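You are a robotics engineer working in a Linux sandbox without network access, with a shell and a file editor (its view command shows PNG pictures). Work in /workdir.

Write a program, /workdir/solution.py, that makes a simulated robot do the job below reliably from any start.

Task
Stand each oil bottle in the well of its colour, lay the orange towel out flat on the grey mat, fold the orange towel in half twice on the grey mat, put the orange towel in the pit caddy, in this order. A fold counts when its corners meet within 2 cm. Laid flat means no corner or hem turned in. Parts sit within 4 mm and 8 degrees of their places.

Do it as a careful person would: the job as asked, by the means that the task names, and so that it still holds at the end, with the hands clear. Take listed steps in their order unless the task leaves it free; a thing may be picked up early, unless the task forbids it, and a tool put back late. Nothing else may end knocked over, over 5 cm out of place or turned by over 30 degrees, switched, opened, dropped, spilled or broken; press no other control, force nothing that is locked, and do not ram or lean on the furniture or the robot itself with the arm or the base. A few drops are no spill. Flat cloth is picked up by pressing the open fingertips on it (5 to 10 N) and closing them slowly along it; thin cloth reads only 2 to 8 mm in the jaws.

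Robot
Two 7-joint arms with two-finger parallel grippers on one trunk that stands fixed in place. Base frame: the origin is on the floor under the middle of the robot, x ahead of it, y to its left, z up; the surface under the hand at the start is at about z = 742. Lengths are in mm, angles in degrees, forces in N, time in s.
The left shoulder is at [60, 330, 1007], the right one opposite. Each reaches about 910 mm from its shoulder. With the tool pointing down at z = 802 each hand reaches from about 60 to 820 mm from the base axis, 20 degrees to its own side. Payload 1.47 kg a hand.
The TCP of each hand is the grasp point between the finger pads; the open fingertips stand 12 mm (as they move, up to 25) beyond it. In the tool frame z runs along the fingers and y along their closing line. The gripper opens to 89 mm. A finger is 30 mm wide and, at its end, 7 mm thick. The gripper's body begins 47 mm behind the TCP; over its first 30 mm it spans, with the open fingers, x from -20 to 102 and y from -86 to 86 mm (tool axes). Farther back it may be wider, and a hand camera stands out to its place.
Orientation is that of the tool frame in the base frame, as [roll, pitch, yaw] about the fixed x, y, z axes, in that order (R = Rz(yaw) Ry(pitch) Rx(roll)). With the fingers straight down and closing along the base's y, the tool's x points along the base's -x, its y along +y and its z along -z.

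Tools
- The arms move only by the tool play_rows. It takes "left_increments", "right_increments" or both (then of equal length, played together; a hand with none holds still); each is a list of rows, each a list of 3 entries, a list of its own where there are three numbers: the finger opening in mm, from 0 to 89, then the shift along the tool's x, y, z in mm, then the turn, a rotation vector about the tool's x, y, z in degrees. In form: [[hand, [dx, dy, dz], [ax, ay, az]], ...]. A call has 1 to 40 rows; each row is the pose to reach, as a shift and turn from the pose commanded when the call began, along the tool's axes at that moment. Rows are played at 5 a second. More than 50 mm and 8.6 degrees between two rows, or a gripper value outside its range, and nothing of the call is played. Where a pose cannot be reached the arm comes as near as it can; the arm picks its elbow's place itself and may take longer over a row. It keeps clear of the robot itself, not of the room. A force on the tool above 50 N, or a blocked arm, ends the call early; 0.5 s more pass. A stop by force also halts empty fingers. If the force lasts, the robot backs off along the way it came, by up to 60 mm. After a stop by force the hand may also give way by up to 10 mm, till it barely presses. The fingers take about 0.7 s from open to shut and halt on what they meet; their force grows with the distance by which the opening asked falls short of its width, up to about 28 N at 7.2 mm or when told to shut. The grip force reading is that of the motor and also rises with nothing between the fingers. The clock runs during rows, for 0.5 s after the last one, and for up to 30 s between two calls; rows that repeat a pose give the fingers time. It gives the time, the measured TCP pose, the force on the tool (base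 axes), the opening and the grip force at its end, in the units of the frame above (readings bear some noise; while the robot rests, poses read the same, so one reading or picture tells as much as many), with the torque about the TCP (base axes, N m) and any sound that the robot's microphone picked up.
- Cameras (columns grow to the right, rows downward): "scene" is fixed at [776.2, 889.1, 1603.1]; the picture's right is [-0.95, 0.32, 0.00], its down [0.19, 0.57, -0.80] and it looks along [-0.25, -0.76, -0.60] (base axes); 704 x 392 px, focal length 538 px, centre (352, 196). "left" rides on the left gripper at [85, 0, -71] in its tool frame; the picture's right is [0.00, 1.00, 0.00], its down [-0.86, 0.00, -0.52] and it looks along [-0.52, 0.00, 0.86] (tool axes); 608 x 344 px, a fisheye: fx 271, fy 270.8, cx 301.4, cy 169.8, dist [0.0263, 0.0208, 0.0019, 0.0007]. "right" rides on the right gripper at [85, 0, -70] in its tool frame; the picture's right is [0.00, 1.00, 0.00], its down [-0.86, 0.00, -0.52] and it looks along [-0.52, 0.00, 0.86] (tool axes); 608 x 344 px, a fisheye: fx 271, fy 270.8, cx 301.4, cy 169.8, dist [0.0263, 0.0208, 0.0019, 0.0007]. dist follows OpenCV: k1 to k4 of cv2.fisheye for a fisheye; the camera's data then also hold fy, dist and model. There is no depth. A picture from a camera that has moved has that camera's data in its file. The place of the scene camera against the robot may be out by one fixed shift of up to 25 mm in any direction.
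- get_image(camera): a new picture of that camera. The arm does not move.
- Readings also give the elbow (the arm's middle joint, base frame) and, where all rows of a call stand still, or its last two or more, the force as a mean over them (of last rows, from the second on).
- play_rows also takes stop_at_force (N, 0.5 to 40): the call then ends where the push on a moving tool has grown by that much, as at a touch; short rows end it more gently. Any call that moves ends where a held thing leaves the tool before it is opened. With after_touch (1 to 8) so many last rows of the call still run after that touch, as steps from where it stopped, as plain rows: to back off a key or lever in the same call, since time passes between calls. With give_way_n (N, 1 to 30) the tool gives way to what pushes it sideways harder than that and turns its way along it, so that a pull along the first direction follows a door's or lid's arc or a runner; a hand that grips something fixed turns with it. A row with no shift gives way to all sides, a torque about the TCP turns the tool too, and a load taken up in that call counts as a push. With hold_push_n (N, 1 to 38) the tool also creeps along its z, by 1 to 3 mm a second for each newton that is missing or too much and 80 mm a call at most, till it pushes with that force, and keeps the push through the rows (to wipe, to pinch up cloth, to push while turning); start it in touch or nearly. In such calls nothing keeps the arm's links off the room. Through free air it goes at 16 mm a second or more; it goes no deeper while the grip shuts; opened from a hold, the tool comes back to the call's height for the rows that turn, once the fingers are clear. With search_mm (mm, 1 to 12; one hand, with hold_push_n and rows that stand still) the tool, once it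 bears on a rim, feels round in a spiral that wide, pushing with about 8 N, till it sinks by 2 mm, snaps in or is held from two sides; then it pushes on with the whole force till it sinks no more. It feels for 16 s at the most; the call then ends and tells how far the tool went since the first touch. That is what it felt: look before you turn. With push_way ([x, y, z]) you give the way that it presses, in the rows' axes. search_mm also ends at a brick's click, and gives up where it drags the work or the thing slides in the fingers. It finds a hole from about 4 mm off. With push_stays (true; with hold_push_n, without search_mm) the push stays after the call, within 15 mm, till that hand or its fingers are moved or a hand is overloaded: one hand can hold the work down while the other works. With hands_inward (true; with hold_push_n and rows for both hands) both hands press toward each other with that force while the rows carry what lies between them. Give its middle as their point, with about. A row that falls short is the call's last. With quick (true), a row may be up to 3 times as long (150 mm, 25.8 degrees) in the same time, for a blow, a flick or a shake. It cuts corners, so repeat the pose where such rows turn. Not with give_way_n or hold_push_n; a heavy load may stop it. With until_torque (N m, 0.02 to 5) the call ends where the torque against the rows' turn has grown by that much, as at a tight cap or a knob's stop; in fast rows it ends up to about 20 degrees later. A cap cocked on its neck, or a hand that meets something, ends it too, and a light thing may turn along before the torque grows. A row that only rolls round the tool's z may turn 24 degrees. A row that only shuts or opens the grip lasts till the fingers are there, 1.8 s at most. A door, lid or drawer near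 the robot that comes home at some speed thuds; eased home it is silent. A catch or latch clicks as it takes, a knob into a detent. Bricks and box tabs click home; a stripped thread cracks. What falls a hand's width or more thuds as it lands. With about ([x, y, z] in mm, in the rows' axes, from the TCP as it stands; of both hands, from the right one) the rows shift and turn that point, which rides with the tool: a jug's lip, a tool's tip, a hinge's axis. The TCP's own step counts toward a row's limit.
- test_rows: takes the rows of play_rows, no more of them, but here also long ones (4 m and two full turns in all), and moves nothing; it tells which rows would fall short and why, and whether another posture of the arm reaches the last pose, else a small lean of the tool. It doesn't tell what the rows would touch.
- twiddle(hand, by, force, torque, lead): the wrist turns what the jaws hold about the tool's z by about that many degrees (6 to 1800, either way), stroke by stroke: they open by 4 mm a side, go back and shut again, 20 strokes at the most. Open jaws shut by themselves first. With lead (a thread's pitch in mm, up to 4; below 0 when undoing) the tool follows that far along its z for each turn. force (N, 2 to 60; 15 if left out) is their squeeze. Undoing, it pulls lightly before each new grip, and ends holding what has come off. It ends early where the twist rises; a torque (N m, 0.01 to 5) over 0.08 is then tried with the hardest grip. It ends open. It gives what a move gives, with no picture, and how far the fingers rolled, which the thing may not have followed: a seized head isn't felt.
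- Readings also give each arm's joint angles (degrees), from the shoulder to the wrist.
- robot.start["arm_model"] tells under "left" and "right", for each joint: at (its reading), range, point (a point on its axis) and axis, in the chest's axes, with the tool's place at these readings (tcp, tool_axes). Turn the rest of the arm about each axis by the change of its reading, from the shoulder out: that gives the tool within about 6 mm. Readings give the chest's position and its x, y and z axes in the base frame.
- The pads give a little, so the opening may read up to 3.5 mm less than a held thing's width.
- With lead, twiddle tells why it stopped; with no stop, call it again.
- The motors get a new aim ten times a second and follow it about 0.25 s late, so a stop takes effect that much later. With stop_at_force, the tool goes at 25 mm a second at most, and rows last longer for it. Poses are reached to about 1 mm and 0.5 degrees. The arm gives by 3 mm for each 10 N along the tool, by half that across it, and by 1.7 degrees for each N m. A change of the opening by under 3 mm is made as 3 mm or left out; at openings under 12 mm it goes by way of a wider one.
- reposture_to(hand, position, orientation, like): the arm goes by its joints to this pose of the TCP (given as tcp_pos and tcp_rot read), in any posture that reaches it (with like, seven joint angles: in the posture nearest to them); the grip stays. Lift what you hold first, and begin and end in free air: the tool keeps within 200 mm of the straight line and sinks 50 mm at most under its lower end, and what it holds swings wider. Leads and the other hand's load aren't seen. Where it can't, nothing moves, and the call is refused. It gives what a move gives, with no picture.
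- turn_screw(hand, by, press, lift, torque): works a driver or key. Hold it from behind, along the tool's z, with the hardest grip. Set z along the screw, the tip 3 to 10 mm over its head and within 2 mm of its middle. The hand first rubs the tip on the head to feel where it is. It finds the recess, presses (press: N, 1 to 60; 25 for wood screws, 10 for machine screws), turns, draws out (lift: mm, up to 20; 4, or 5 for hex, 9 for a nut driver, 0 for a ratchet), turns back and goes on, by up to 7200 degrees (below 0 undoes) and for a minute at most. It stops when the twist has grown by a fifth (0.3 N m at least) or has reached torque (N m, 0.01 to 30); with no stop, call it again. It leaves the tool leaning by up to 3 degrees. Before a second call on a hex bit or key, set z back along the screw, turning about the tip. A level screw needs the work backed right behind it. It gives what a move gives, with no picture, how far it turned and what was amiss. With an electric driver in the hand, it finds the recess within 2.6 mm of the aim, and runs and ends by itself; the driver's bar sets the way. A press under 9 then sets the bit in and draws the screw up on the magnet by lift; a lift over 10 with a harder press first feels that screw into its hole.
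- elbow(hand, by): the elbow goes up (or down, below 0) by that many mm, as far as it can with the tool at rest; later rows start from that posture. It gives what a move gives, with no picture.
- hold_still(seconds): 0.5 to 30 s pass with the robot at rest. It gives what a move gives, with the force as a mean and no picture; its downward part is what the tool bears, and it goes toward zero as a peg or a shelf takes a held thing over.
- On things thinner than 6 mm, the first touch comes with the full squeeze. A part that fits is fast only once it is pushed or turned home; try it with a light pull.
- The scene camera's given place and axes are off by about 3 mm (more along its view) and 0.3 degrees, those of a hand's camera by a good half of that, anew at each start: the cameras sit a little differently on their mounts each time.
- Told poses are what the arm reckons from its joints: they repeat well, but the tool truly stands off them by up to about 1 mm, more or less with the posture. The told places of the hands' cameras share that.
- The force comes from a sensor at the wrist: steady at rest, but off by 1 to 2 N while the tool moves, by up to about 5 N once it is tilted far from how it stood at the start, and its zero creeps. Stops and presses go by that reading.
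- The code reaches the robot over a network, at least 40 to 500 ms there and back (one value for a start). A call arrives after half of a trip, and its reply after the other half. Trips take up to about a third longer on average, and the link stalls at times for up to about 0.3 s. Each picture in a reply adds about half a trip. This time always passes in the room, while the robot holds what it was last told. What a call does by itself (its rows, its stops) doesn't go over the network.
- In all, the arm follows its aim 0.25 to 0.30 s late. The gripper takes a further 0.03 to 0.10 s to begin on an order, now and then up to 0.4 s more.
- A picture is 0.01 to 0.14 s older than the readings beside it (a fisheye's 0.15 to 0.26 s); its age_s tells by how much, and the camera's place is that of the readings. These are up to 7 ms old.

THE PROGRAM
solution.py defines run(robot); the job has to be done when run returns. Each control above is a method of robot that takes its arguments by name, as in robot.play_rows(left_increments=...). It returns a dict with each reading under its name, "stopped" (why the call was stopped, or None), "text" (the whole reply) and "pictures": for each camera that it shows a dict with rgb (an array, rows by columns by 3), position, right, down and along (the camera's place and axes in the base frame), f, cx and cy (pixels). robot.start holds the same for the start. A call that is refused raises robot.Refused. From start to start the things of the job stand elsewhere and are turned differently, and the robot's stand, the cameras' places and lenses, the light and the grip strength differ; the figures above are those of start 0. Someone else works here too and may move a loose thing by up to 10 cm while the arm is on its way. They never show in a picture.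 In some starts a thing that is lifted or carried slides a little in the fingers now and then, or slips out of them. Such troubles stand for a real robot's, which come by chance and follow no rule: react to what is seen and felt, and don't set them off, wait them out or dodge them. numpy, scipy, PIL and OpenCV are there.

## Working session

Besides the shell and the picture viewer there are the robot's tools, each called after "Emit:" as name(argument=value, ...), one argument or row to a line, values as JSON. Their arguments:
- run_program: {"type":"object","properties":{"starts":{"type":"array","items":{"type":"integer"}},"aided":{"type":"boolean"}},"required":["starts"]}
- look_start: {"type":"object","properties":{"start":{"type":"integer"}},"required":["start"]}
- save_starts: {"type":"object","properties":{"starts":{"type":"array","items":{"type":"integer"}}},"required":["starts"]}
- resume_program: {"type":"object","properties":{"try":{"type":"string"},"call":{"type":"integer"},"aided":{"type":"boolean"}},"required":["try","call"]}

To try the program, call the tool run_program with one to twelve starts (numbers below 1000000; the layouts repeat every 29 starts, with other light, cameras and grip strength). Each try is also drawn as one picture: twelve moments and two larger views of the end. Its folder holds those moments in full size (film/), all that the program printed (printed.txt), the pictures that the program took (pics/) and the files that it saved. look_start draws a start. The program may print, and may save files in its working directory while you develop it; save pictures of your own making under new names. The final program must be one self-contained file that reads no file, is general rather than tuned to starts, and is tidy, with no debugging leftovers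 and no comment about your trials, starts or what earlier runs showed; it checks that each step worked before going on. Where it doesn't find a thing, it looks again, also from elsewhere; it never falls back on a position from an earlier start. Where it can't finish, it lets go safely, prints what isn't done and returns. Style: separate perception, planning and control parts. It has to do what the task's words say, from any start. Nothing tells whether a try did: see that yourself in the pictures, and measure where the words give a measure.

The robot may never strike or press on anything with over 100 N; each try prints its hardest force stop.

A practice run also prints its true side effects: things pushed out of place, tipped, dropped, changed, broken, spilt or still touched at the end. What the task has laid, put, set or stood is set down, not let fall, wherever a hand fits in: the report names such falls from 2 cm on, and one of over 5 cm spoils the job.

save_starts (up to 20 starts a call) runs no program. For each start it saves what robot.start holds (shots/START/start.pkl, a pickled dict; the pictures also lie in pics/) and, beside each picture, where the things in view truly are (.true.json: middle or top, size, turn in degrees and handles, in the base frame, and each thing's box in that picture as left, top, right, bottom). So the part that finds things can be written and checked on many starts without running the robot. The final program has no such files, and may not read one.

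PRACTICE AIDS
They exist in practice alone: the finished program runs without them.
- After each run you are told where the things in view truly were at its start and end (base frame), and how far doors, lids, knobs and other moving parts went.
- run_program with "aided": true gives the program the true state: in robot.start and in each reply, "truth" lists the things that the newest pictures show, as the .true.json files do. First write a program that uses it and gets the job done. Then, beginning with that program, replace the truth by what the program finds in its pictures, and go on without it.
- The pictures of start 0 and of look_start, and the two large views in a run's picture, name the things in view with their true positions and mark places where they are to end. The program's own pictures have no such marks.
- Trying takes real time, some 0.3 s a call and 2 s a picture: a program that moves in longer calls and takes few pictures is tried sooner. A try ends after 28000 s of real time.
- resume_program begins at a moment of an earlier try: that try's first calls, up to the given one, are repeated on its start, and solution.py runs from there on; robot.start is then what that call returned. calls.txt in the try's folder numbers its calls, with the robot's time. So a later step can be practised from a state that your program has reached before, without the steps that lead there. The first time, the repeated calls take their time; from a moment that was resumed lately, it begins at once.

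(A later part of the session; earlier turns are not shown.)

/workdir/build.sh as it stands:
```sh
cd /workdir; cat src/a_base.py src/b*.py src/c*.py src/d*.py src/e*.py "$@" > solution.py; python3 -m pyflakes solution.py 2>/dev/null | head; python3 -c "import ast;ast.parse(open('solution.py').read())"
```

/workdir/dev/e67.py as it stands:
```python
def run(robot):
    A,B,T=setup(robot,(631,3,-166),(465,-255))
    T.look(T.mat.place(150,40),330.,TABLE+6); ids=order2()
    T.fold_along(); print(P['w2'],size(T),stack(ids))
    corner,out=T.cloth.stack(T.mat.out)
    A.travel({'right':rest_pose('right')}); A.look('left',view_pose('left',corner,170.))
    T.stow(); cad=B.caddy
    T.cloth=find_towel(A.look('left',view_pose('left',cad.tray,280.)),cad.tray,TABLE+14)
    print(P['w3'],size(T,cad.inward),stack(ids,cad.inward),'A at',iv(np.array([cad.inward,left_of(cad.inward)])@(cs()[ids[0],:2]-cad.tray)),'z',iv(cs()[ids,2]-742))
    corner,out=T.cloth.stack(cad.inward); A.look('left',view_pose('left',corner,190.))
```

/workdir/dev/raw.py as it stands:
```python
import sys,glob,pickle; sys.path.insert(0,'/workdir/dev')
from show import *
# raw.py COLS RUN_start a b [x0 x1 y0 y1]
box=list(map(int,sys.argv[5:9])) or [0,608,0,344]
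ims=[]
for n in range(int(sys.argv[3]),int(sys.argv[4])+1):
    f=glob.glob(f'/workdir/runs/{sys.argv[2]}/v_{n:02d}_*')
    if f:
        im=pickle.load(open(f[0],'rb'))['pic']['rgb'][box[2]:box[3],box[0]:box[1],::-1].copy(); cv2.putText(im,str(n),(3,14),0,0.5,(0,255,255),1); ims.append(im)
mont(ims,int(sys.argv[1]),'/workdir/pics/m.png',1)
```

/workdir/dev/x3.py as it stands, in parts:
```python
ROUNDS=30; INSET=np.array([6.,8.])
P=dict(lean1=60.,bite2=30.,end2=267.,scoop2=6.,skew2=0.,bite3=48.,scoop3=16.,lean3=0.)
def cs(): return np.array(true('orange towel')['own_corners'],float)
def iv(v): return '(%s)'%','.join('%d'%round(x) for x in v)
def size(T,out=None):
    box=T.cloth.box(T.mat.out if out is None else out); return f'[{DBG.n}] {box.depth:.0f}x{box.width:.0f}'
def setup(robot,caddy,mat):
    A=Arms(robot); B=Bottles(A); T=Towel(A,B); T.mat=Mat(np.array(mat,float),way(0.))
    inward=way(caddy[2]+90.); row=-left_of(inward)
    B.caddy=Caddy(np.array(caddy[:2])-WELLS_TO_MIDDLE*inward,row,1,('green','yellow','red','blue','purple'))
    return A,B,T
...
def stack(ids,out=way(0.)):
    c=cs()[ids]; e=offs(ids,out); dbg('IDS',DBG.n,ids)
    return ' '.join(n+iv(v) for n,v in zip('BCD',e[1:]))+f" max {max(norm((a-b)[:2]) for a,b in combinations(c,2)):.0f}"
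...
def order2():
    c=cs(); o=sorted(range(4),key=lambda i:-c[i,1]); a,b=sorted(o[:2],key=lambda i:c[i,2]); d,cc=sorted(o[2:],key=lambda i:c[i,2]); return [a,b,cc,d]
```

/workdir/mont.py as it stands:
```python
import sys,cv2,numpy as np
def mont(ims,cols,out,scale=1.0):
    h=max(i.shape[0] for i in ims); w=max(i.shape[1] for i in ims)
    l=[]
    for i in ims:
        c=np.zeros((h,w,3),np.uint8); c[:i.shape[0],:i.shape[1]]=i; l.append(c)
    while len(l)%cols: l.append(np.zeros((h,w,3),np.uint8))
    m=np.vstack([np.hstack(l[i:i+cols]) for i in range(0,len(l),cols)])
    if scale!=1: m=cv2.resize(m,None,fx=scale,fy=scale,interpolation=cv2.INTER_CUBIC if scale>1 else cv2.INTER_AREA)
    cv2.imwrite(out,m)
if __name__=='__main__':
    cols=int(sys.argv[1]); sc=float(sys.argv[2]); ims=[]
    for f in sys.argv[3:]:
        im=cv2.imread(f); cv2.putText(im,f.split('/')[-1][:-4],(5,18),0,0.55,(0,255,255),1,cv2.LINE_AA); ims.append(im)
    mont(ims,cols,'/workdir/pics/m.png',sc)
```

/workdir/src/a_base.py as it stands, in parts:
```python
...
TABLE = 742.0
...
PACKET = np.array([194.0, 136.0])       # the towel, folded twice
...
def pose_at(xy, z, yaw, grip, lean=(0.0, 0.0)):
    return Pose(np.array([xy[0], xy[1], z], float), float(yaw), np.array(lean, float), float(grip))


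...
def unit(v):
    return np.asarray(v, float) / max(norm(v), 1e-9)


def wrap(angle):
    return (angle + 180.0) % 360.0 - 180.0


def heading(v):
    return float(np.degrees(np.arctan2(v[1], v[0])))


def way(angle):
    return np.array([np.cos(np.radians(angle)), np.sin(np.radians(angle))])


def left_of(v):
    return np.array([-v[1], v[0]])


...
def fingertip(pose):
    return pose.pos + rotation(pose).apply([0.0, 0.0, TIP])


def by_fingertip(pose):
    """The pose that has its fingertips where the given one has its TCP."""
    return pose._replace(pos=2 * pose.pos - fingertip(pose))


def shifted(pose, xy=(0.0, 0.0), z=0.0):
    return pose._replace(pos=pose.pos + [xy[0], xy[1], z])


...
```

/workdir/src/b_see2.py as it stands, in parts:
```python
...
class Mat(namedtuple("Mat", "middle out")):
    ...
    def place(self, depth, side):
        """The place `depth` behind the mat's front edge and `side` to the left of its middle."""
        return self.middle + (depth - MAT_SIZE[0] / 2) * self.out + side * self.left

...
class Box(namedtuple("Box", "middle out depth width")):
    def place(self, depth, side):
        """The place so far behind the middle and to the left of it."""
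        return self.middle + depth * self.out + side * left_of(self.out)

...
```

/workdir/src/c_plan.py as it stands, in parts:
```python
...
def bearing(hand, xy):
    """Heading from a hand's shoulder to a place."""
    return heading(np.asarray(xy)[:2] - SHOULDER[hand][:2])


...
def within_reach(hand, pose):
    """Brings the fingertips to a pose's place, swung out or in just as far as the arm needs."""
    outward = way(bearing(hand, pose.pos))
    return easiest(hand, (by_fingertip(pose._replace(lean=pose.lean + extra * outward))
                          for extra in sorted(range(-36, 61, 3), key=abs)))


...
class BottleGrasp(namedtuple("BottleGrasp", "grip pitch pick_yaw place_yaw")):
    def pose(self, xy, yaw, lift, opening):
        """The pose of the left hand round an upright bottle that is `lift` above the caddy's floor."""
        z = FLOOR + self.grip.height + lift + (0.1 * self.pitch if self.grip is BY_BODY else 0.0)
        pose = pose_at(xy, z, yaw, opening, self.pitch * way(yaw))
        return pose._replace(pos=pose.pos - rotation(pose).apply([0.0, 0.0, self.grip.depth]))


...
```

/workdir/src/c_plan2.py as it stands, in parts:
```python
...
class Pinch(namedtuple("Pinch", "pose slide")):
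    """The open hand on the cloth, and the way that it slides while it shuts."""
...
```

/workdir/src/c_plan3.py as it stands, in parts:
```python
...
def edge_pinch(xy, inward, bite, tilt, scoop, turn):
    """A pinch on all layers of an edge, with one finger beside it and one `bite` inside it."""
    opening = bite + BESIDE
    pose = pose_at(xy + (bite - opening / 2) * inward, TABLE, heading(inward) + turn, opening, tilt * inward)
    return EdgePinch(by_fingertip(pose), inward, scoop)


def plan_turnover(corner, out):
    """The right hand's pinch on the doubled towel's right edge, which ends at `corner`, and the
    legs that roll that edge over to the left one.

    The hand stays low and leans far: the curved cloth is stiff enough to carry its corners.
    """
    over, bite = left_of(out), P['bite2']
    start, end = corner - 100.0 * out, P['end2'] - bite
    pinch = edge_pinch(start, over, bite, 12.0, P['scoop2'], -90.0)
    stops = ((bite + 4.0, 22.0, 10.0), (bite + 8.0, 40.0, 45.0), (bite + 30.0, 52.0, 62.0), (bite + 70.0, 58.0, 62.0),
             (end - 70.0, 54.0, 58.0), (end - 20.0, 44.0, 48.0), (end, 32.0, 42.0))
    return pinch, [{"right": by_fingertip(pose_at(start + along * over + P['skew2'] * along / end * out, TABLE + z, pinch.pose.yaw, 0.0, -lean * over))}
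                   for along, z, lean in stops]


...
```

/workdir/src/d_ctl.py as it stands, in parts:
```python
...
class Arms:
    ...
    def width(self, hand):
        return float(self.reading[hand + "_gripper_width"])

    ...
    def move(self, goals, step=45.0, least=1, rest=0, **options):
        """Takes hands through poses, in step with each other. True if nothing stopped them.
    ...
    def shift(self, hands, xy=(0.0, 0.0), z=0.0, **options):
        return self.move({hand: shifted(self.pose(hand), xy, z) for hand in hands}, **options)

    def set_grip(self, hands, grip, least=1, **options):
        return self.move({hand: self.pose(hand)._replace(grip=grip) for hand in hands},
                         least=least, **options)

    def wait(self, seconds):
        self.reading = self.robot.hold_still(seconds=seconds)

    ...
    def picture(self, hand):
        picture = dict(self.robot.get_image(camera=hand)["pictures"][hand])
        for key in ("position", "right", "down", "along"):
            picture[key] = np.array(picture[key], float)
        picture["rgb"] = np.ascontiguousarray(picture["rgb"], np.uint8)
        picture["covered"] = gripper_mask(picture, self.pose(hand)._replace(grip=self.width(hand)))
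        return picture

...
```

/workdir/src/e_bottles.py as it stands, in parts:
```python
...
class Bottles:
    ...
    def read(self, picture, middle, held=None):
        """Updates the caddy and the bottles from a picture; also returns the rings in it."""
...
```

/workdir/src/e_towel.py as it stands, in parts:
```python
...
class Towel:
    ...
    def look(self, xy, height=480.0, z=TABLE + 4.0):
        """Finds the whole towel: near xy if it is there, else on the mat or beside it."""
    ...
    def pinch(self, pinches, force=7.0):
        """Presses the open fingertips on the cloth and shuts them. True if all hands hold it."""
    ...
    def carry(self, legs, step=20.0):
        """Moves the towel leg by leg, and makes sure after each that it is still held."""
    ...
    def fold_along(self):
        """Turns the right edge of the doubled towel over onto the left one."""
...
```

```bash
cd /workdir && python3 - <<'E'
import re
s=open('src/c_plan3.py').read()
s=s.replace("edge_pinch(start, over, bite, 12.0, P['scoop2'], -90.0)","edge_pinch(start, over, bite, P['tilt2'], P['scoop2'], -90.0)")
s=s.replace("corner - 100.0 * out, P['end2'] - bite","corner - P['back2'] * out, P['end2'] - bite")
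open('src/c_plan3.py','w').write(s)
s=open('dev/x3.py').read()
s=s.replace("P=dict(lean1=60.,bite2=30.,end2=267.,scoop2=6.,skew2=0.,bite3=48.,scoop3=16.,lean3=0.)","P=dict(lean1=60.,bite2=52.,tilt2=8.,back2=92.,end2=267.,scoop2=8.,skew2=0.,bite3=66.,scoop3=14.,lean3=0.)")
open('dev/x3.py','w').write(s)
E
sh build.sh dev/x3.py dev/e67.py dev/hook.py
```

```text
(no output)
```

Emit:
resume_program(
  try="056_start1",
  call=175,
  aided=true,
)

```text
start 1: the program ran to its end; ended at 427 s after 55 calls; force stops 0; side effects: none; picture: runs/068_start1/film.png
truly, at the start (base frame, mm): pit caddy middle [631.0, 4.0, 761.0], turned -166.0 degrees; green capped oil middle [564.0, 41.0, 793.0], turned -166.0 degrees; yellow capped oil middle [673.0, 68.0, 792.0], turned -166.0 degrees; red capped oil middle [603.0, -1.0, 793.0], turned -166.0 degrees; blue capped oil middle [618.0, 55.0, 792.0], turned -166.0 degrees; purple capped oil middle [658.0, 13.0, 793.0], turned -166.0 degrees; orange towel middle [323.0, 154.0, 762.0], its own corners [[334.0, 143.0, 743.0], [412.0, 199.0, 751.0], [356.0, 238.0, 776.0], [361.0, 19.0, 743.0]], 25% lying open; grey mat top [465.0, -255.0, 741.0], turned 90.0 degrees; pit caddy top [636.0, -16.0, 745.0], turned 14.0 degrees; red tape gun middle [624.0, 302.0, 769.0], turned 10.0 degrees; brown spares carton right bottom flap middle [499.0, 465.0, 744.0], turned to -0.0 degrees (shut 90.0, open 0.0); brown spares carton back bottom flap middle [495.0, 495.0, 751.0], turned to 0.0 degrees (shut 90.0, open 0.0); brown spares carton right wall middle [582.0, 465.0, 744.0], turned to 2.0 degrees (shut 90.0, open 0.0); brown spares carton back wall middle [582.0, 495.0, 751.0], turned to 178.0 degrees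 (shut 90.0, open 0.0)
truly, at the end (base frame, mm): pit caddy middle [631.0, 4.0, 761.0], turned -166.0 degrees; green capped oil middle [672.0, 132.0, 792.0], turned -157.0 degrees; yellow capped oil middle [638.0, 123.0, 792.0], turned -166.0 degrees; red capped oil middle [603.0, 115.0, 792.0], turned -174.0 degrees; blue capped oil middle [569.0, 107.0, 792.0], turned -166.0 degrees; purple capped oil middle [535.0, 98.0, 792.0], turned -166.0 degrees; orange towel middle [627.0, -35.0, 761.0], its own corners [[700.0, -106.0, 774.0], [512.0, -101.0, 747.0], [707.0, -112.0, 765.0], [723.0, -106.0, 772.0]], 33% lying open; grey mat top [465.0, -255.0, 741.0], turned 90.0 degrees; pit caddy top [636.0, -16.0, 746.0], turned 14.0 degrees; folded club t-shirt middle [345.0, -605.0, 771.0], turned -89.0 degrees; folded club t-shirt middle [355.0, -601.0, 750.0], turned -91.0 degrees; red tape gun middle [624.0, 302.0, 769.0], turned 10.0 degrees; teal club t-shirt middle [636.0, -600.0, 766.0], its own corners (two of the hem, then the upper outer ends) [[644.0, -583.0, 741.0], [586.0, -617.0, 741.0], [549.0, -639.0, 745.0], [709.0, -534.0, 741.0]], the middle of its top edge [521.0, -601.0, 741.0], 24% lying open
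truly, parts that move: brown spares carton right bottom flap turns from 90 (shut) to 0 (open) degrees: -0 at the start, -0 to -0 on the way, -0 at the end; brown spares carton back bottom flap turns from 90 (shut) to 0 (open) degrees: 0 at the start, 0 to 0 on the way, 0 at the end; brown spares carton right wall turns from 90 (shut) to 0 (open) degrees: 2 at the start, 2 to 2 on the way, 2 at the end; brown spares carton back wall turns from 90 (shut) to 0 (open) degrees: 178 at the start, 178 to 178 on the way, 178 at the end; brown spares carton back top flap turns from 90 (shut) to 0 (open) degrees: 0 at the start, 0 to 0 on the way, 0 at the end; brown spares carton front bottom flap turns from 90 (shut) to 0 (open) degrees: 0 at the start, 0 to 0 on the way, 0 at the end; brown spares carton left bottom flap turns from 90 (shut) to 0 (open) degrees: 0 at the start, 0 to 0 on the way, 0 at the end; brown spares carton left wall turns from 90 (shut) to 0 (open) degrees: 2 at the start, 2 to 2 on the way, 2 at the end
9.6 [3] 196x145 B(11,2) C(7,20) D(-1,-1) max 22
9.2 [5] 189x221 B(58,187) C(56,204) D(50,181) max 211 A at (52,-141) z (5,23,30,32)
```

```bash
cd /workdir && python3 dev/raw.py 2 068_start1 3 6; grep -n "l10\|l5 \|l7\|l6" runs/068_start1/log.txt | cut -c1-110 | head
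```

```text
35:   . 386.1 play l5 [439.2, -95.6, 764.4] F[1.3, 3.9, 9.1] w77.2/3.5 q[32, 36, 13, 104, 9, 41, -7] e[233, 20
36:   . 388.8 play l10 [421.0, -116.0, 771.5] F[0.8, 1.9, 9.4] w9.2/26.7 q[23, 39, 23, 103, 20, 43, -18] e[256
37:   . 390.4 play l5 [401.4, -124.6, 832.5] F[-0.1, 0.0, 0.2] w8.8/25.7 q[23, 31, 24, 104, 21, 49, -14] e[227
38:   . 392.4 play l7 [365.4, -154.6, 912.1] F[-0.3, 0.1, 0.1] w8.4/24.7 q[35, 22, 21, 100, 7, 57, 7] e[176, 2
39:   . 395.1 play l10 [299.6, -204.1, 1025.9] F[-0.1, -0.1, -0.6] w8.4/24.0 q[50, 23, 21, 79, -8, 80, 27] e[1
40:   . 396.9 play l6 [300.6, -203.8, 1112.2] F[-0.1, -0.2, -0.3] w8.4/23.8 q[52, 27, 21, 58, -10, 96, 27] e[1
45:   . 408.0 play l5 [572.3, 20.0, 943.9] F[-0.4, 0.0, 0.5] w8.4/23.7 q[15, 28, 21, 86, -10, 69, -84] e[229, 
46:   . 409.9 play l6 [602.5, -5.8, 885.1] F[0.3, 0.1, 0.1] w8.4/23.5 q[18, 39, 20, 78, -13, 66, -82] e[266, 2
47:   . 411.8 play l6 [636.8, -35.3, 832.4] F[-0.5, -0.4, 0.4] w8.4/24.4 q[23, 54, 18, 60, -15, 69, -82] e[300
48:   . 413.6 play l5 [661.3, -56.1, 794.1] F[-0.5, 0.2, 0.6] w8.4/23.7 q[24, 61, 17, 55, -16, 62, -82] e[309,
```

View /workdir/pics/m.png

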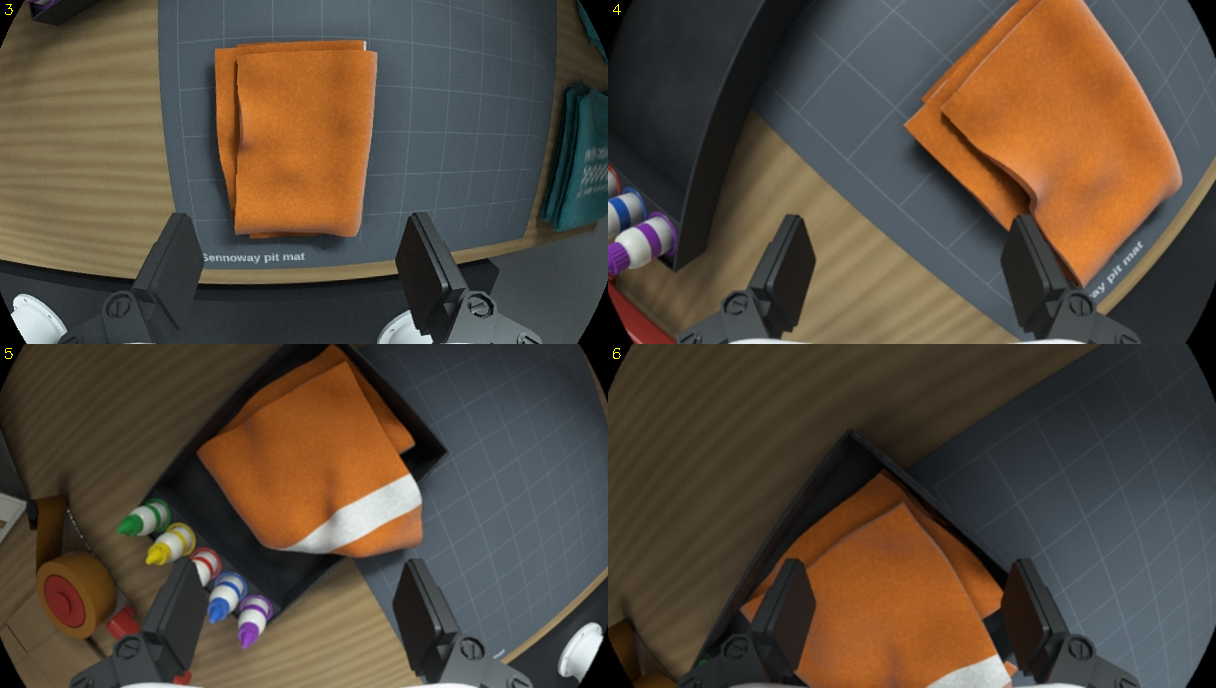

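```bash
cd /workdir && cat > dev/e69.py <<'E'
def carry_test(T,ids,d,op,pitch,hang,force=6.,lay=None):
    A=T.arms
    corner,out=T.cloth.stack(T.mat.out); inward=way(heading(out)-135.); diag=-unit(PACKET@[out,left_of(out)])
    yaw=min((heading(inward)+t for t in (0,180)),key=lambda y:abs(wrap(y-bearing('left',corner))))
    p=Pinch(by_fingertip(pose_at(corner+d*inward,TABLE,yaw,op,pitch*inward)),np.zeros(2))
    if not T.pinch({'left':p},force): print('miss'); return
    print('w',A.width('left'),'z%.0f'%(fingertip(A.pose('left'))[2]-742),end=' '); A.wait(.5); A.picture('left'); print(stack(ids),end=' | ')
    def at(s,z,l): return {'left':within_reach('left',pose_at(corner+d*inward+s*diag,TABLE+z,yaw,0.,l*inward))}
    T.carry([at(8,50,pitch-10),at(30,100,hang*.6),at(75,165,hang),at(135,260,hang),at(135,300,hang)],15.); A.wait(1.); A.picture('left')
    print('w',A.width('left'),'hang',iv(cs()[ids,2]-742),end=' | ')
    T.carry([at(150,240,hang),at(120,190,hang),at(80,130,hang),at(35,75,hang*.6),at(5,35,pitch-5),at(-15,8,pitch)],12.); A.wait(.5); A.picture('left')
    A.set_grip(['left'],80.,least=6); A.shift(['left'],z=60.,step=12.); A.shift(['left'],z=80.)
    T.look(corner+100*diag,260.,TABLE+12); print(size(T),stack(ids))
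def run(robot):
    A,B,T=setup(robot,(631,3,-166),(465,-255))
    T.look(T.mat.place(150,40),330.,TABLE+6); ids=order2()
    T.fold_along(); print(P['w2'],size(T),stack(ids))
    for v in ((22.,88.,0.,-25.),(22.,88.,0.,0.)):
        print(v,end=' '); carry_test(T,ids,*v)
E
sh build.sh dev/x3.py dev/e69.py dev/hook.py
```

```text
(no output)
```

Emit:
resume_program(
  try="056_start1",
  call=175,
  aided=true,
)

```text
start 1: the program ran to its end; ended at 473 s after 82 calls; force stops 0; side effects: none; picture: runs/069_start1/film.png
truly, at the start (base frame, mm): pit caddy middle [631.0, 4.0, 761.0], turned -166.0 degrees; green capped oil middle [564.0, 41.0, 793.0], turned -166.0 degrees; yellow capped oil middle [673.0, 68.0, 792.0], turned -166.0 degrees; red capped oil middle [603.0, -1.0, 793.0], turned -166.0 degrees; blue capped oil middle [618.0, 55.0, 792.0], turned -166.0 degrees; purple capped oil middle [658.0, 13.0, 793.0], turned -166.0 degrees; orange towel middle [323.0, 154.0, 762.0], its own corners [[334.0, 143.0, 743.0], [412.0, 199.0, 751.0], [356.0, 238.0, 776.0], [361.0, 19.0, 743.0]], 25% lying open; grey mat top [465.0, -255.0, 741.0], turned 90.0 degrees; pit caddy top [636.0, -16.0, 745.0], turned 14.0 degrees; red tape gun middle [624.0, 302.0, 769.0], turned 10.0 degrees; brown spares carton right bottom flap middle [499.0, 465.0, 744.0], turned to -0.0 degrees (shut 90.0, open 0.0); brown spares carton back bottom flap middle [495.0, 495.0, 751.0], turned to 0.0 degrees (shut 90.0, open 0.0); brown spares carton right wall middle [582.0, 465.0, 744.0], turned to 2.0 degrees (shut 90.0, open 0.0); brown spares carton back wall middle [582.0, 495.0, 751.0], turned to 178.0 degrees (shut 90.0, open 0.0)
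truly, at the end (base frame, mm): pit caddy middle [631.0, 4.0, 761.0], turned -166.0 degrees; green capped oil middle [672.0, 132.0, 792.0], turned -157.0 degrees; yellow capped oil middle [638.0, 123.0, 792.0], turned -166.0 degrees; red capped oil middle [603.0, 115.0, 792.0], turned -174.0 degrees; blue capped oil middle [569.0, 107.0, 792.0], turned -166.0 degrees; purple capped oil middle [535.0, 98.0, 792.0], turned -166.0 degrees; orange towel middle [409.0, -152.0, 762.0], its own corners [[460.0, -73.0, 761.0], [425.0, -74.0, 747.0], [448.0, -63.0, 748.0], [462.0, -57.0, 744.0]], 22% lying open; grey mat top [465.0, -255.0, 741.0], turned 90.0 degrees; pit caddy top [636.0, -16.0, 746.0], turned 14.0 degrees; red tape gun middle [624.0, 302.0, 769.0], turned 10.0 degrees
truly, parts that move: brown spares carton right bottom flap turns from 90 (shut) to 0 (open) degrees: -0 at the start, -0 to -0 on the way, -0 at the end; brown spares carton back bottom flap turns from 90 (shut) to 0 (open) degrees: 0 at the start, 0 to 0 on the way, 0 at the end; brown spares carton right wall turns from 90 (shut) to 0 (open) degrees: 2 at the start, 2 to 2 on the way, 2 at the end; brown spares carton back wall turns from 90 (shut) to 0 (open) degrees: 178 at the start, 178 to 178 on the way, 178 at the end; brown spares carton back top flap turns from 90 (shut) to 0 (open) degrees: 0 at the start, 0 to 0 on the way, 0 at the end; brown spares carton front bottom flap turns from 90 (shut) to 0 (open) degrees: 0 at the start, 0 to 0 on the way, 0 at the end; brown spares carton left bottom flap turns from 90 (shut) to 0 (open) degrees: 0 at the start, 0 to 0 on the way, 0 at the end; brown spares carton left wall turns from 90 (shut) to 0 (open) degrees: 2 at the start, 2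 to 2 on the way, 2 at the end
9.6 [3] 196x145 B(11,2) C(7,20) D(-1,-1) max 22
(22.0, 88.0, 0.0, -25.0) w 8.8 z-0 B(6,3) C(12,15) D(-1,1) max 19 | w 8.8 hang (307,314,325,338) | [7] 189x137 B(16,3) C(28,10) D(25,-8) max 30
(22.0, 88.0, 0.0, 0.0) w 10.3 z-1 B(8,7) C(18,15) D(9,0) max 23 | w 10.3 hang (309,318,323,336) | [11] 188x136 B(23,11) C(37,17) D(35,1) max 41
```

```bash
cd /workdir && python3 dev/raw.py 4 069_start1 3 10 140 470 20 344; grep "^pic" runs/069_start1/log.txt
```

```text
pic 1 right [[443, -348, 745], [443, -93, 745], [454, -91, 749], [455, -348, 749]] 0.51
pic 2 right [[443, -348, 745], [443, -93, 745], [454, -91, 749], [455, -348, 749]] 0.51
pic 3 right [[445, -98, 762], [446, -97, 744], [457, -95, 750], [453, -77, 758]] 0.28
pic 4 left [[438, -93, 782], [439, -94, 748], [445, -91, 752], [451, -79, 759]] 0.24
pic 5 left [[316, -184, 1080], [328, -175, 1049], [332, -174, 1056], [335, -164, 1067]] 0.12
pic 6 left [[450, -82, 791], [451, -84, 756], [457, -81, 761], [463, -69, 766]] 0.2
pic 7 right [[460, -89, 761], [435, -81, 744], [451, -78, 744], [463, -71, 745]] 0.23
pic 8 left [[456, -87, 778], [447, -87, 750], [455, -80, 759], [465, -72, 765]] 0.2
pic 9 left [[365, -187, 1078], [357, -187, 1051], [364, -180, 1060], [375, -172, 1065]] 0.13
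pic 10 left [[465, -76, 786], [457, -76, 759], [464, -69, 768], [475, -62, 774]] 0.19
pic 11 right [[460, -73, 761], [425, -74, 747], [448, -63, 748], [462, -57, 744]] 0.22
```

View /workdir/pics/m.png

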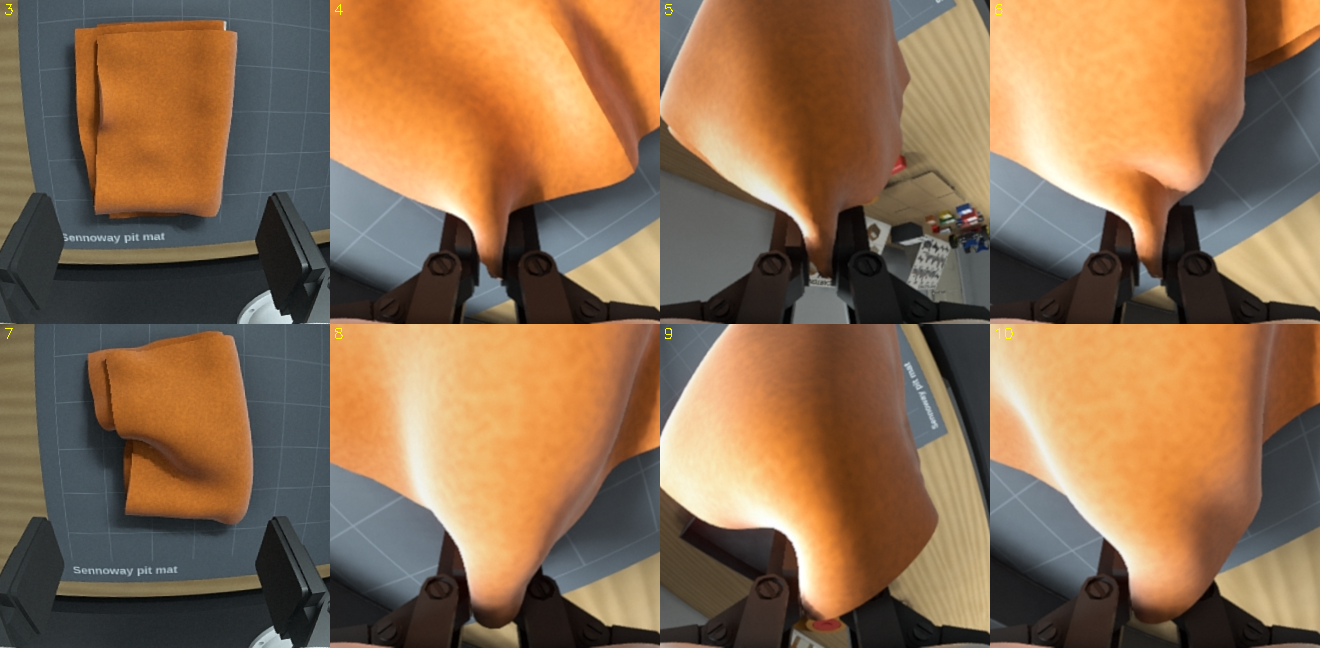

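```bash
cd /workdir && python3 - <<'E'
import pickle,glob
for n in (3,4,5,6,7,8,9,10):
    d=pickle.load(open(glob.glob(f'runs/069_start1/v_{n:02d}_*')[0],'rb'))
    t=[t for t in d['truth'] if t['name']=='orange towel'][0]
    print(n,{k:v for k,v in t.items() if k not in('name','own_corners','box')},d['tool'][0].round())
E
ls runs/069_start1/film; cat dev/film.py | head -20; grep -n "def observe" -A12 dev/x2.py; grep -n "def filmed" -A10 dev/x2.py;  grep -n "def snap" -A6 dev/x2.py
```

```text
3 {'centre': [364.0, -150.0, 755.0], 'corners': [[278.0, -84.0, 761.0], [271.0, -204.0, 766.0], [448.0, -218.0, 757.0], [453.0, -77.0, 758.0]], 'top_z': 776.0, 'lies_open': 0.28} [ 350. -140.  912.]
4 {'centre': [365.0, -148.0, 756.0], 'corners': [[290.0, -78.0, 763.0], [270.0, -199.0, 753.0], [452.0, -202.0, 756.0], [451.0, -79.0, 759.0]], 'top_z': 782.0, 'lies_open': 0.24} [437. -96. 767.]
5 {'centre': [297.0, -205.0, 978.0], 'corners': [[248.0, -209.0, 891.0], [288.0, -263.0, 949.0], [361.0, -250.0, 1004.0], [301.0, -127.0, 929.0]], 'top_z': 1080.0, 'lies_open': 0.12} [ 320. -183. 1065.]
6 {'centre': [388.0, -152.0, 760.0], 'corners': [[313.0, -102.0, 760.0], [297.0, -215.0, 756.0], [474.0, -186.0, 754.0], [463.0, -69.0, 766.0]], 'top_z': 791.0, 'lies_open': 0.2} [449. -86. 775.]
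7 {'centre': [391.0, -156.0, 758.0], 'corners': [[314.0, -102.0, 760.0], [297.0, -215.0, 755.0], [476.0, -201.0, 750.0], [463.0, -71.0, 745.0]], 'top_z': 784.0, 'lies_open': 0.23} [ 356. -129.  911.]
8 {'centre': [391.0, -154.0, 760.0], 'corners': [[316.0, -100.0, 760.0], [299.0, -214.0, 757.0], [475.0, -188.0, 749.0], [465.0, -72.0, 765.0]], 'top_z': 796.0, 'lies_open': 0.2} [448. -93. 766.]
9 {'centre': [327.0, -234.0, 1017.0], 'corners': [[262.0, -271.0, 944.0], [340.0, -291.0, 1004.0], [375.0, -172.0, 1065.0], [303.0, -168.0, 982.0]], 'top_z': 1096.0, 'lies_open': 0.13} [ 358. -192. 1067.]
10 {'centre': [410.0, -151.0, 765.0], 'corners': [[343.0, -103.0, 760.0], [334.0, -224.0, 766.0], [492.0, -168.0, 759.0], [475.0, -62.0, 774.0]], 'top_z': 805.0, 'lies_open': 0.19} [457. -82. 775.]
00_331s.png
01_350s.png
02_350s.png
03_370s.png
04_390s.png
05_390s.png
06_411s.png
07_411s.png
08_434s.png
09_457s.png
10_457s.png
11_473s.png
import sys,glob; sys.path.insert(0,'/workdir/dev')
import cv2,numpy as np
from mont import mont
fs=[f for d in sys.argv[1].split(',') for f in sorted(glob.glob(f'/workdir/runs/{d}/film_*.png'))]; x0,x1,y0,y1=map(int,sys.argv[3:7]) if len(sys.argv)>3 else (110,500,70,344)
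ims=[]
for i,f in enumerate(fs):
    im=cv2.imread(f)[y0:y1,x0:x1].copy(); im=np.uint8(np.clip(im*(230/np.percentile(im,99)),0,255)); cv2.putText(im,str(i+1),(3,14),0,0.5,(0,255,255),1); ims.append(im)
mont(ims,int(sys.argv[2]),'/workdir/pics/m.png',1)
```

View /workdir/runs/069_start1/film.png

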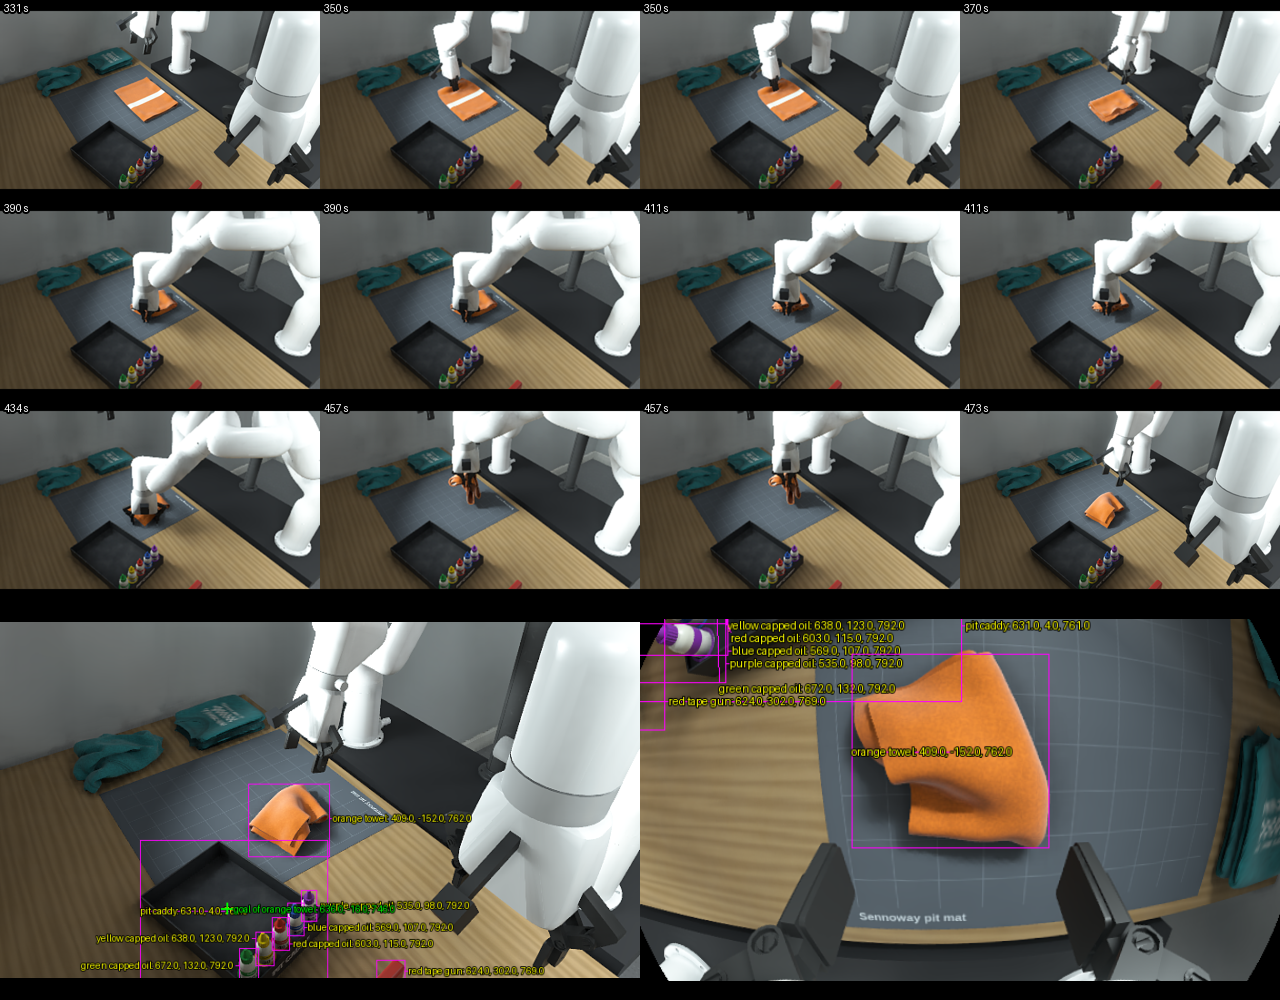

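```bash
cd /workdir && cat > dev/e70.py <<'E'
def carry_test(T,ids,ang,aside,bite,tilt,scoop,lean3,force=12.,turn=None):
    A=T.arms
    corner,out=T.cloth.stack(T.mat.out); inward=way(heading(out)-ang); diag=-unit(PACKET@[out,left_of(out)])
    diag=unit(diag+inward); xy=corner-aside*left_of(out)
    p=edge_pinch(xy,inward,bite,tilt,scoop,turn); yaw=p.pose.yaw
    if not T.pinch({'left':p},force): print('miss'); return
    x0=fingertip(A.pose('left'))[:2]; z0=fingertip(A.pose('left'))[2]-742
    print('w',A.width('left'),'z%.0f'%z0,end=' '); A.wait(.5); A.picture('left')
    def at(s,z,l): return {'left':within_reach('left',pose_at(x0+s*diag,TABLE+z,yaw,0.,l*inward))}
    T.carry([at(15,70,tilt+scoop)],12.); A.wait(.5); A.picture('left')
    T.carry([at(55,135,14.),at(120,240,0.)],15.); A.wait(1.); A.picture('left')
    print('w',A.width('left'),'hang',iv(cs()[ids,2]-742),end=' | ')
    T.carry([at(130,200,lean3),at(125,175,lean3),at(80,118,lean3),at(35,65,(lean3+14)/2),at(0,28,14.),at(-20,15,14.)],12.); A.wait(.5); A.picture('left')
    A.move({'left':shifted(A.pose('left'),-18*inward)._replace(grip=48.)},least=6,rest=2); A.shift(['left'],z=60.,step=12.); A.shift(['left'],z=80.)
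    T.look(corner+100*diag,260.,TABLE+12); print(size(T),stack(ids))
def run(robot):
    A,B,T=setup(robot,(631,3,-166),(465,-255))
    T.look(T.mat.place(150,40),330.,TABLE+6); ids=order2()
    T.fold_along(); print(P['w2'],size(T),stack(ids))
    for v in ((180.,30.,76.,9.,12.,0.,12.,-90.),(180.,30.,76.,9.,6.,-15.,12.,-90.),(135.,0.,79.,9.,12.,0.,12.,90.)):
        print(v,end=' '); carry_test(T,ids,*v)
E
sh build.sh dev/x3.py dev/e70.py dev/hook.py
```

```text
(no output)
```

Emit:
resume_program(
  try="056_start1",
  call=175,
  aided=true,
)

```text
start 1: the program ran to its end; ended at 504 s after 109 calls; force stops 0; side effects: none; picture: runs/070_start1/film.png
truly, at the start (base frame, mm): pit caddy middle [631.0, 4.0, 761.0], turned -166.0 degrees; green capped oil middle [564.0, 41.0, 793.0], turned -166.0 degrees; yellow capped oil middle [673.0, 68.0, 792.0], turned -166.0 degrees; red capped oil middle [603.0, -1.0, 793.0], turned -166.0 degrees; blue capped oil middle [618.0, 55.0, 792.0], turned -166.0 degrees; purple capped oil middle [658.0, 13.0, 793.0], turned -166.0 degrees; orange towel middle [323.0, 154.0, 762.0], its own corners [[334.0, 143.0, 743.0], [412.0, 199.0, 751.0], [356.0, 238.0, 776.0], [361.0, 19.0, 743.0]], 25% lying open; grey mat top [465.0, -255.0, 741.0], turned 90.0 degrees; pit caddy top [636.0, -16.0, 745.0], turned 14.0 degrees; red tape gun middle [624.0, 302.0, 769.0], turned 10.0 degrees; brown spares carton right bottom flap middle [499.0, 465.0, 744.0], turned to -0.0 degrees (shut 90.0, open 0.0); brown spares carton back bottom flap middle [495.0, 495.0, 751.0], turned to 0.0 degrees (shut 90.0, open 0.0); brown spares carton right wall middle [582.0, 465.0, 744.0], turned to 2.0 degrees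 (shut 90.0, open 0.0); brown spares carton back wall middle [582.0, 495.0, 751.0], turned to 178.0 degrees (shut 90.0, open 0.0)
truly, at the end (base frame, mm): pit caddy middle [631.0, 4.0, 761.0], turned -166.0 degrees; green capped oil middle [672.0, 132.0, 792.0], turned -157.0 degrees; yellow capped oil middle [638.0, 123.0, 792.0], turned -166.0 degrees; red capped oil middle [603.0, 115.0, 792.0], turned -174.0 degrees; blue capped oil middle [569.0, 107.0, 792.0], turned -166.0 degrees; purple capped oil middle [535.0, 98.0, 792.0], turned -166.0 degrees; orange towel middle [409.0, -129.0, 756.0], its own corners [[504.0, -90.0, 756.0], [469.0, -71.0, 746.0], [489.0, -76.0, 744.0], [499.0, -65.0, 744.0]], 26% lying open; grey mat top [465.0, -255.0, 741.0], turned 90.0 degrees; pit caddy top [636.0, -16.0, 746.0], turned 14.0 degrees; brown spares carton back bottom flap middle [495.0, 495.0, 751.0], turned to 0.0 degrees (shut 90.0, open 0.0); red tape gun middle [624.0, 302.0, 769.0], turned 10.0 degrees; brown spares carton left bottom flap middle [499.0, 665.0, 748.0], turned to 0.0 degrees (shut 90.0, open 0.0)
truly, parts that move: brown spares carton right bottom flap turns from 90 (shut) to 0 (open) degrees: -0 at the start, -0 to -0 on the way, -0 at the end; brown spares carton back bottom flap turns from 90 (shut) to 0 (open) degrees: 0 at the start, 0 to 0 on the way, 0 at the end; brown spares carton right wall turns from 90 (shut) to 0 (open) degrees: 2 at the start, 2 to 2 on the way, 2 at the end; brown spares carton back wall turns from 90 (shut) to 0 (open) degrees: 178 at the start, 178 to 178 on the way, 178 at the end; brown spares carton back top flap turns from 90 (shut) to 0 (open) degrees: 0 at the start, 0 to 0 on the way, 0 at the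 end; brown spares carton front bottom flap turns from 90 (shut) to 0 (open) degrees: 0 at the start, 0 to 0 on the way, 0 at the end; brown spares carton left bottom flap turns from 90 (shut) to 0 (open) degrees: 0 at the start, 0 to 0 on the way, 0 at the end; brown spares carton left wall turns from 90 (shut) to 0 (open) degrees: 2 at the start, 2 to 2 on the way, 2 at the end
10.0 [3] 195x144 B(11,2) C(6,20) D(-1,-1) max 22
(180.0, 30.0, 76.0, 9.0, 12.0, 0.0, 12.0, -90.0) w 16.1 z9 w 15.1 hang (240,246,257,281) | [8] 196x144 B(30,5) C(38,20) D(36,-5) max 43
(180.0, 30.0, 76.0, 9.0, 6.0, -15.0, 12.0, -90.0) w 18.8 z9 w 17.2 hang (241,243,248,258) | [13] 193x146 B(27,2) C(44,13) D(45,-14) max 47
(135.0, 0.0, 79.0, 9.0, 12.0, 0.0, 12.0, 90.0) w 12.4 z8 w 11.5 hang (239,240,243,296) | [18] 192x144 B(20,-5) C(30,6) D(35,-19) max 40
```

```bash
cd /workdir && python3 dev/raw.py 5 070_start1 4 18 170 440 60 344; grep "^pic" runs/070_start1/log.txt
```

```text
pic 1 right [[443, -348, 745], [443, -93, 745], [454, -91, 749], [455, -348, 749]] 0.51
pic 2 right [[443, -348, 745], [443, -93, 745], [454, -91, 749], [455, -348, 749]] 0.51
pic 3 right [[445, -98, 762], [446, -97, 744], [457, -95, 749], [452, -77, 758]] 0.28
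pic 4 left [[406, -99, 787], [392, -100, 749], [395, -100, 755], [401, -82, 762]] 0.22
pic 5 left [[389, -103, 843], [374, -104, 805], [377, -104, 811], [383, -86, 819]] 0.2
pic 6 left [[278, -138, 1023], [278, -139, 982], [279, -139, 988], [281, -120, 999]] 0.11
pic 7 left [[420, -94, 796], [410, -95, 756], [412, -95, 763], [417, -77, 772]] 0.22
pic 8 right [[465, -100, 756], [429, -95, 744], [459, -90, 744], [467, -75, 748]] 0.27
pic 9 left [[408, -97, 766], [404, -96, 749], [403, -91, 752], [411, -75, 755]] 0.21
pic 10 left [[390, -101, 820], [385, -99, 804], [385, -94, 807], [393, -78, 810]] 0.2
pic 11 left [[289, -132, 1000], [289, -131, 983], [288, -126, 985], [294, -110, 990]] 0.11
pic 12 left [[425, -92, 773], [421, -91, 758], [421, -85, 760], [430, -70, 763]] 0.21
pic 13 right [[483, -101, 749], [438, -87, 744], [465, -85, 744], [482, -74, 746]] 0.26
pic 14 left [[458, -139, 808], [424, -117, 748], [430, -124, 749], [435, -127, 750]] 0.21
pic 15 left [[446, -148, 863], [410, -127, 806], [416, -135, 806], [421, -138, 808]] 0.19
pic 16 left [[358, -230, 1038], [334, -195, 981], [339, -203, 982], [343, -207, 985]] 0.12
pic 17 left [[474, -126, 813], [441, -103, 754], [446, -111, 756], [451, -114, 759]] 0.21
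pic 18 right [[504, -90, 756], [469, -71, 746], [489, -76, 744], [499, -65, 744]] 0.26
```

View /workdir/pics/m.png

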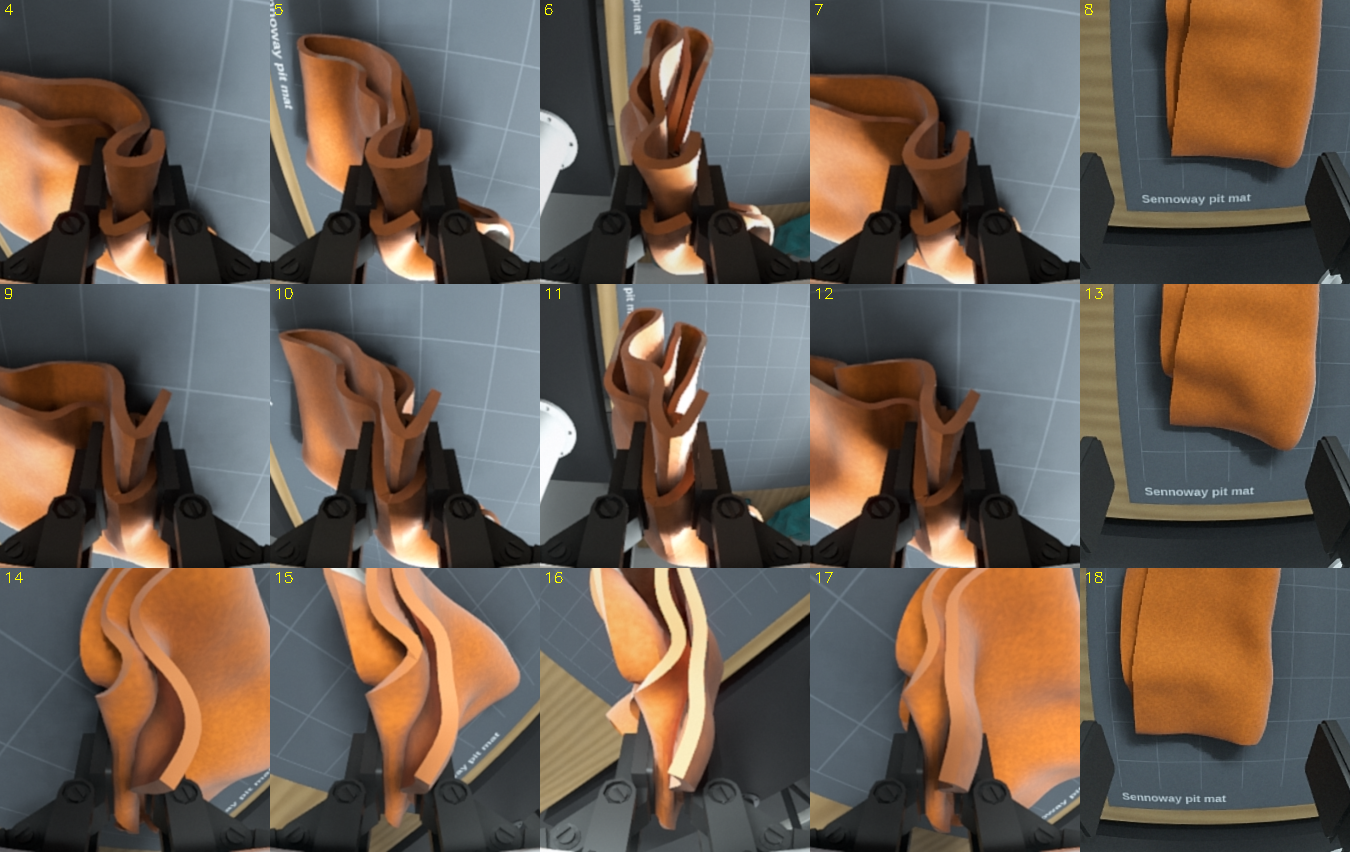

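```bash
cd /workdir && cat > dev/e71.py <<'E'
def carry_test(T,ids,ang,aside,bite,tilt,scoop,lean3,zr,lr,op,rows,turn=-90.,force=12.):
    A=T.arms
    corner,out=T.cloth.stack(T.mat.out); inward=way(heading(out)-ang); diag=-unit(PACKET@[out,left_of(out)])
    diag=unit(diag+inward); xy=corner-aside*left_of(out)
    p=edge_pinch(xy,inward,bite,tilt,scoop,turn); yaw=p.pose.yaw
    if not T.pinch({'left':p},force): print('miss'); return
    x0=fingertip(A.pose('left'))[:2]; z0=fingertip(A.pose('left'))[2]-742
    print('w',A.width('left'),'z%.0f'%z0,end=' ')
    def at(s,z,l): return {'left':within_reach('left',pose_at(x0+s*diag,TABLE+z,yaw,0.,l*inward))}
    T.carry([at(15,70,tilt+scoop),at(55,135,14.),at(120,240,0.)],15.); A.wait(1.)
    T.carry([at(140,200,lean3),at(135,175,lean3),at(90,118,lean3),at(45,70,lean3),at(12,zr+10,lean3),at(0,zr,lr)],12.); A.wait(.5); A.picture('left')
    p0=A.pose('left')
    for g in (35.,op):
        A.move({'left':shifted(p0,-(g-15)/2*inward)._replace(grip=g)},least=rows,rest=2); A.picture('left')
    A.shift(['left'],z=60.,step=12.); A.shift(['left'],z=80.)
    T.look(corner+100*diag,260.,TABLE+12); print(size(T),stack(ids))
def run(robot):
    A,B,T=setup(robot,(631,3,-166),(465,-255))
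    T.look(T.mat.place(150,40),330.,TABLE+6); ids=order2()
    T.fold_along(); print(P['w2'],size(T),stack(ids))
    for v in ((180.,30.,70.,9.,12.,-15.,40.,-25.,70.,3),(180.,30.,70.,9.,12.,0.,45.,0.,70.,3),(180.,30.,70.,9.,12.,-25.,28.,-40.,70.,3)):
        print(v,end=' '); carry_test(T,ids,*v)
E
sh build.sh dev/x3.py dev/e71.py dev/hook.py
```

```text
(no output)
```

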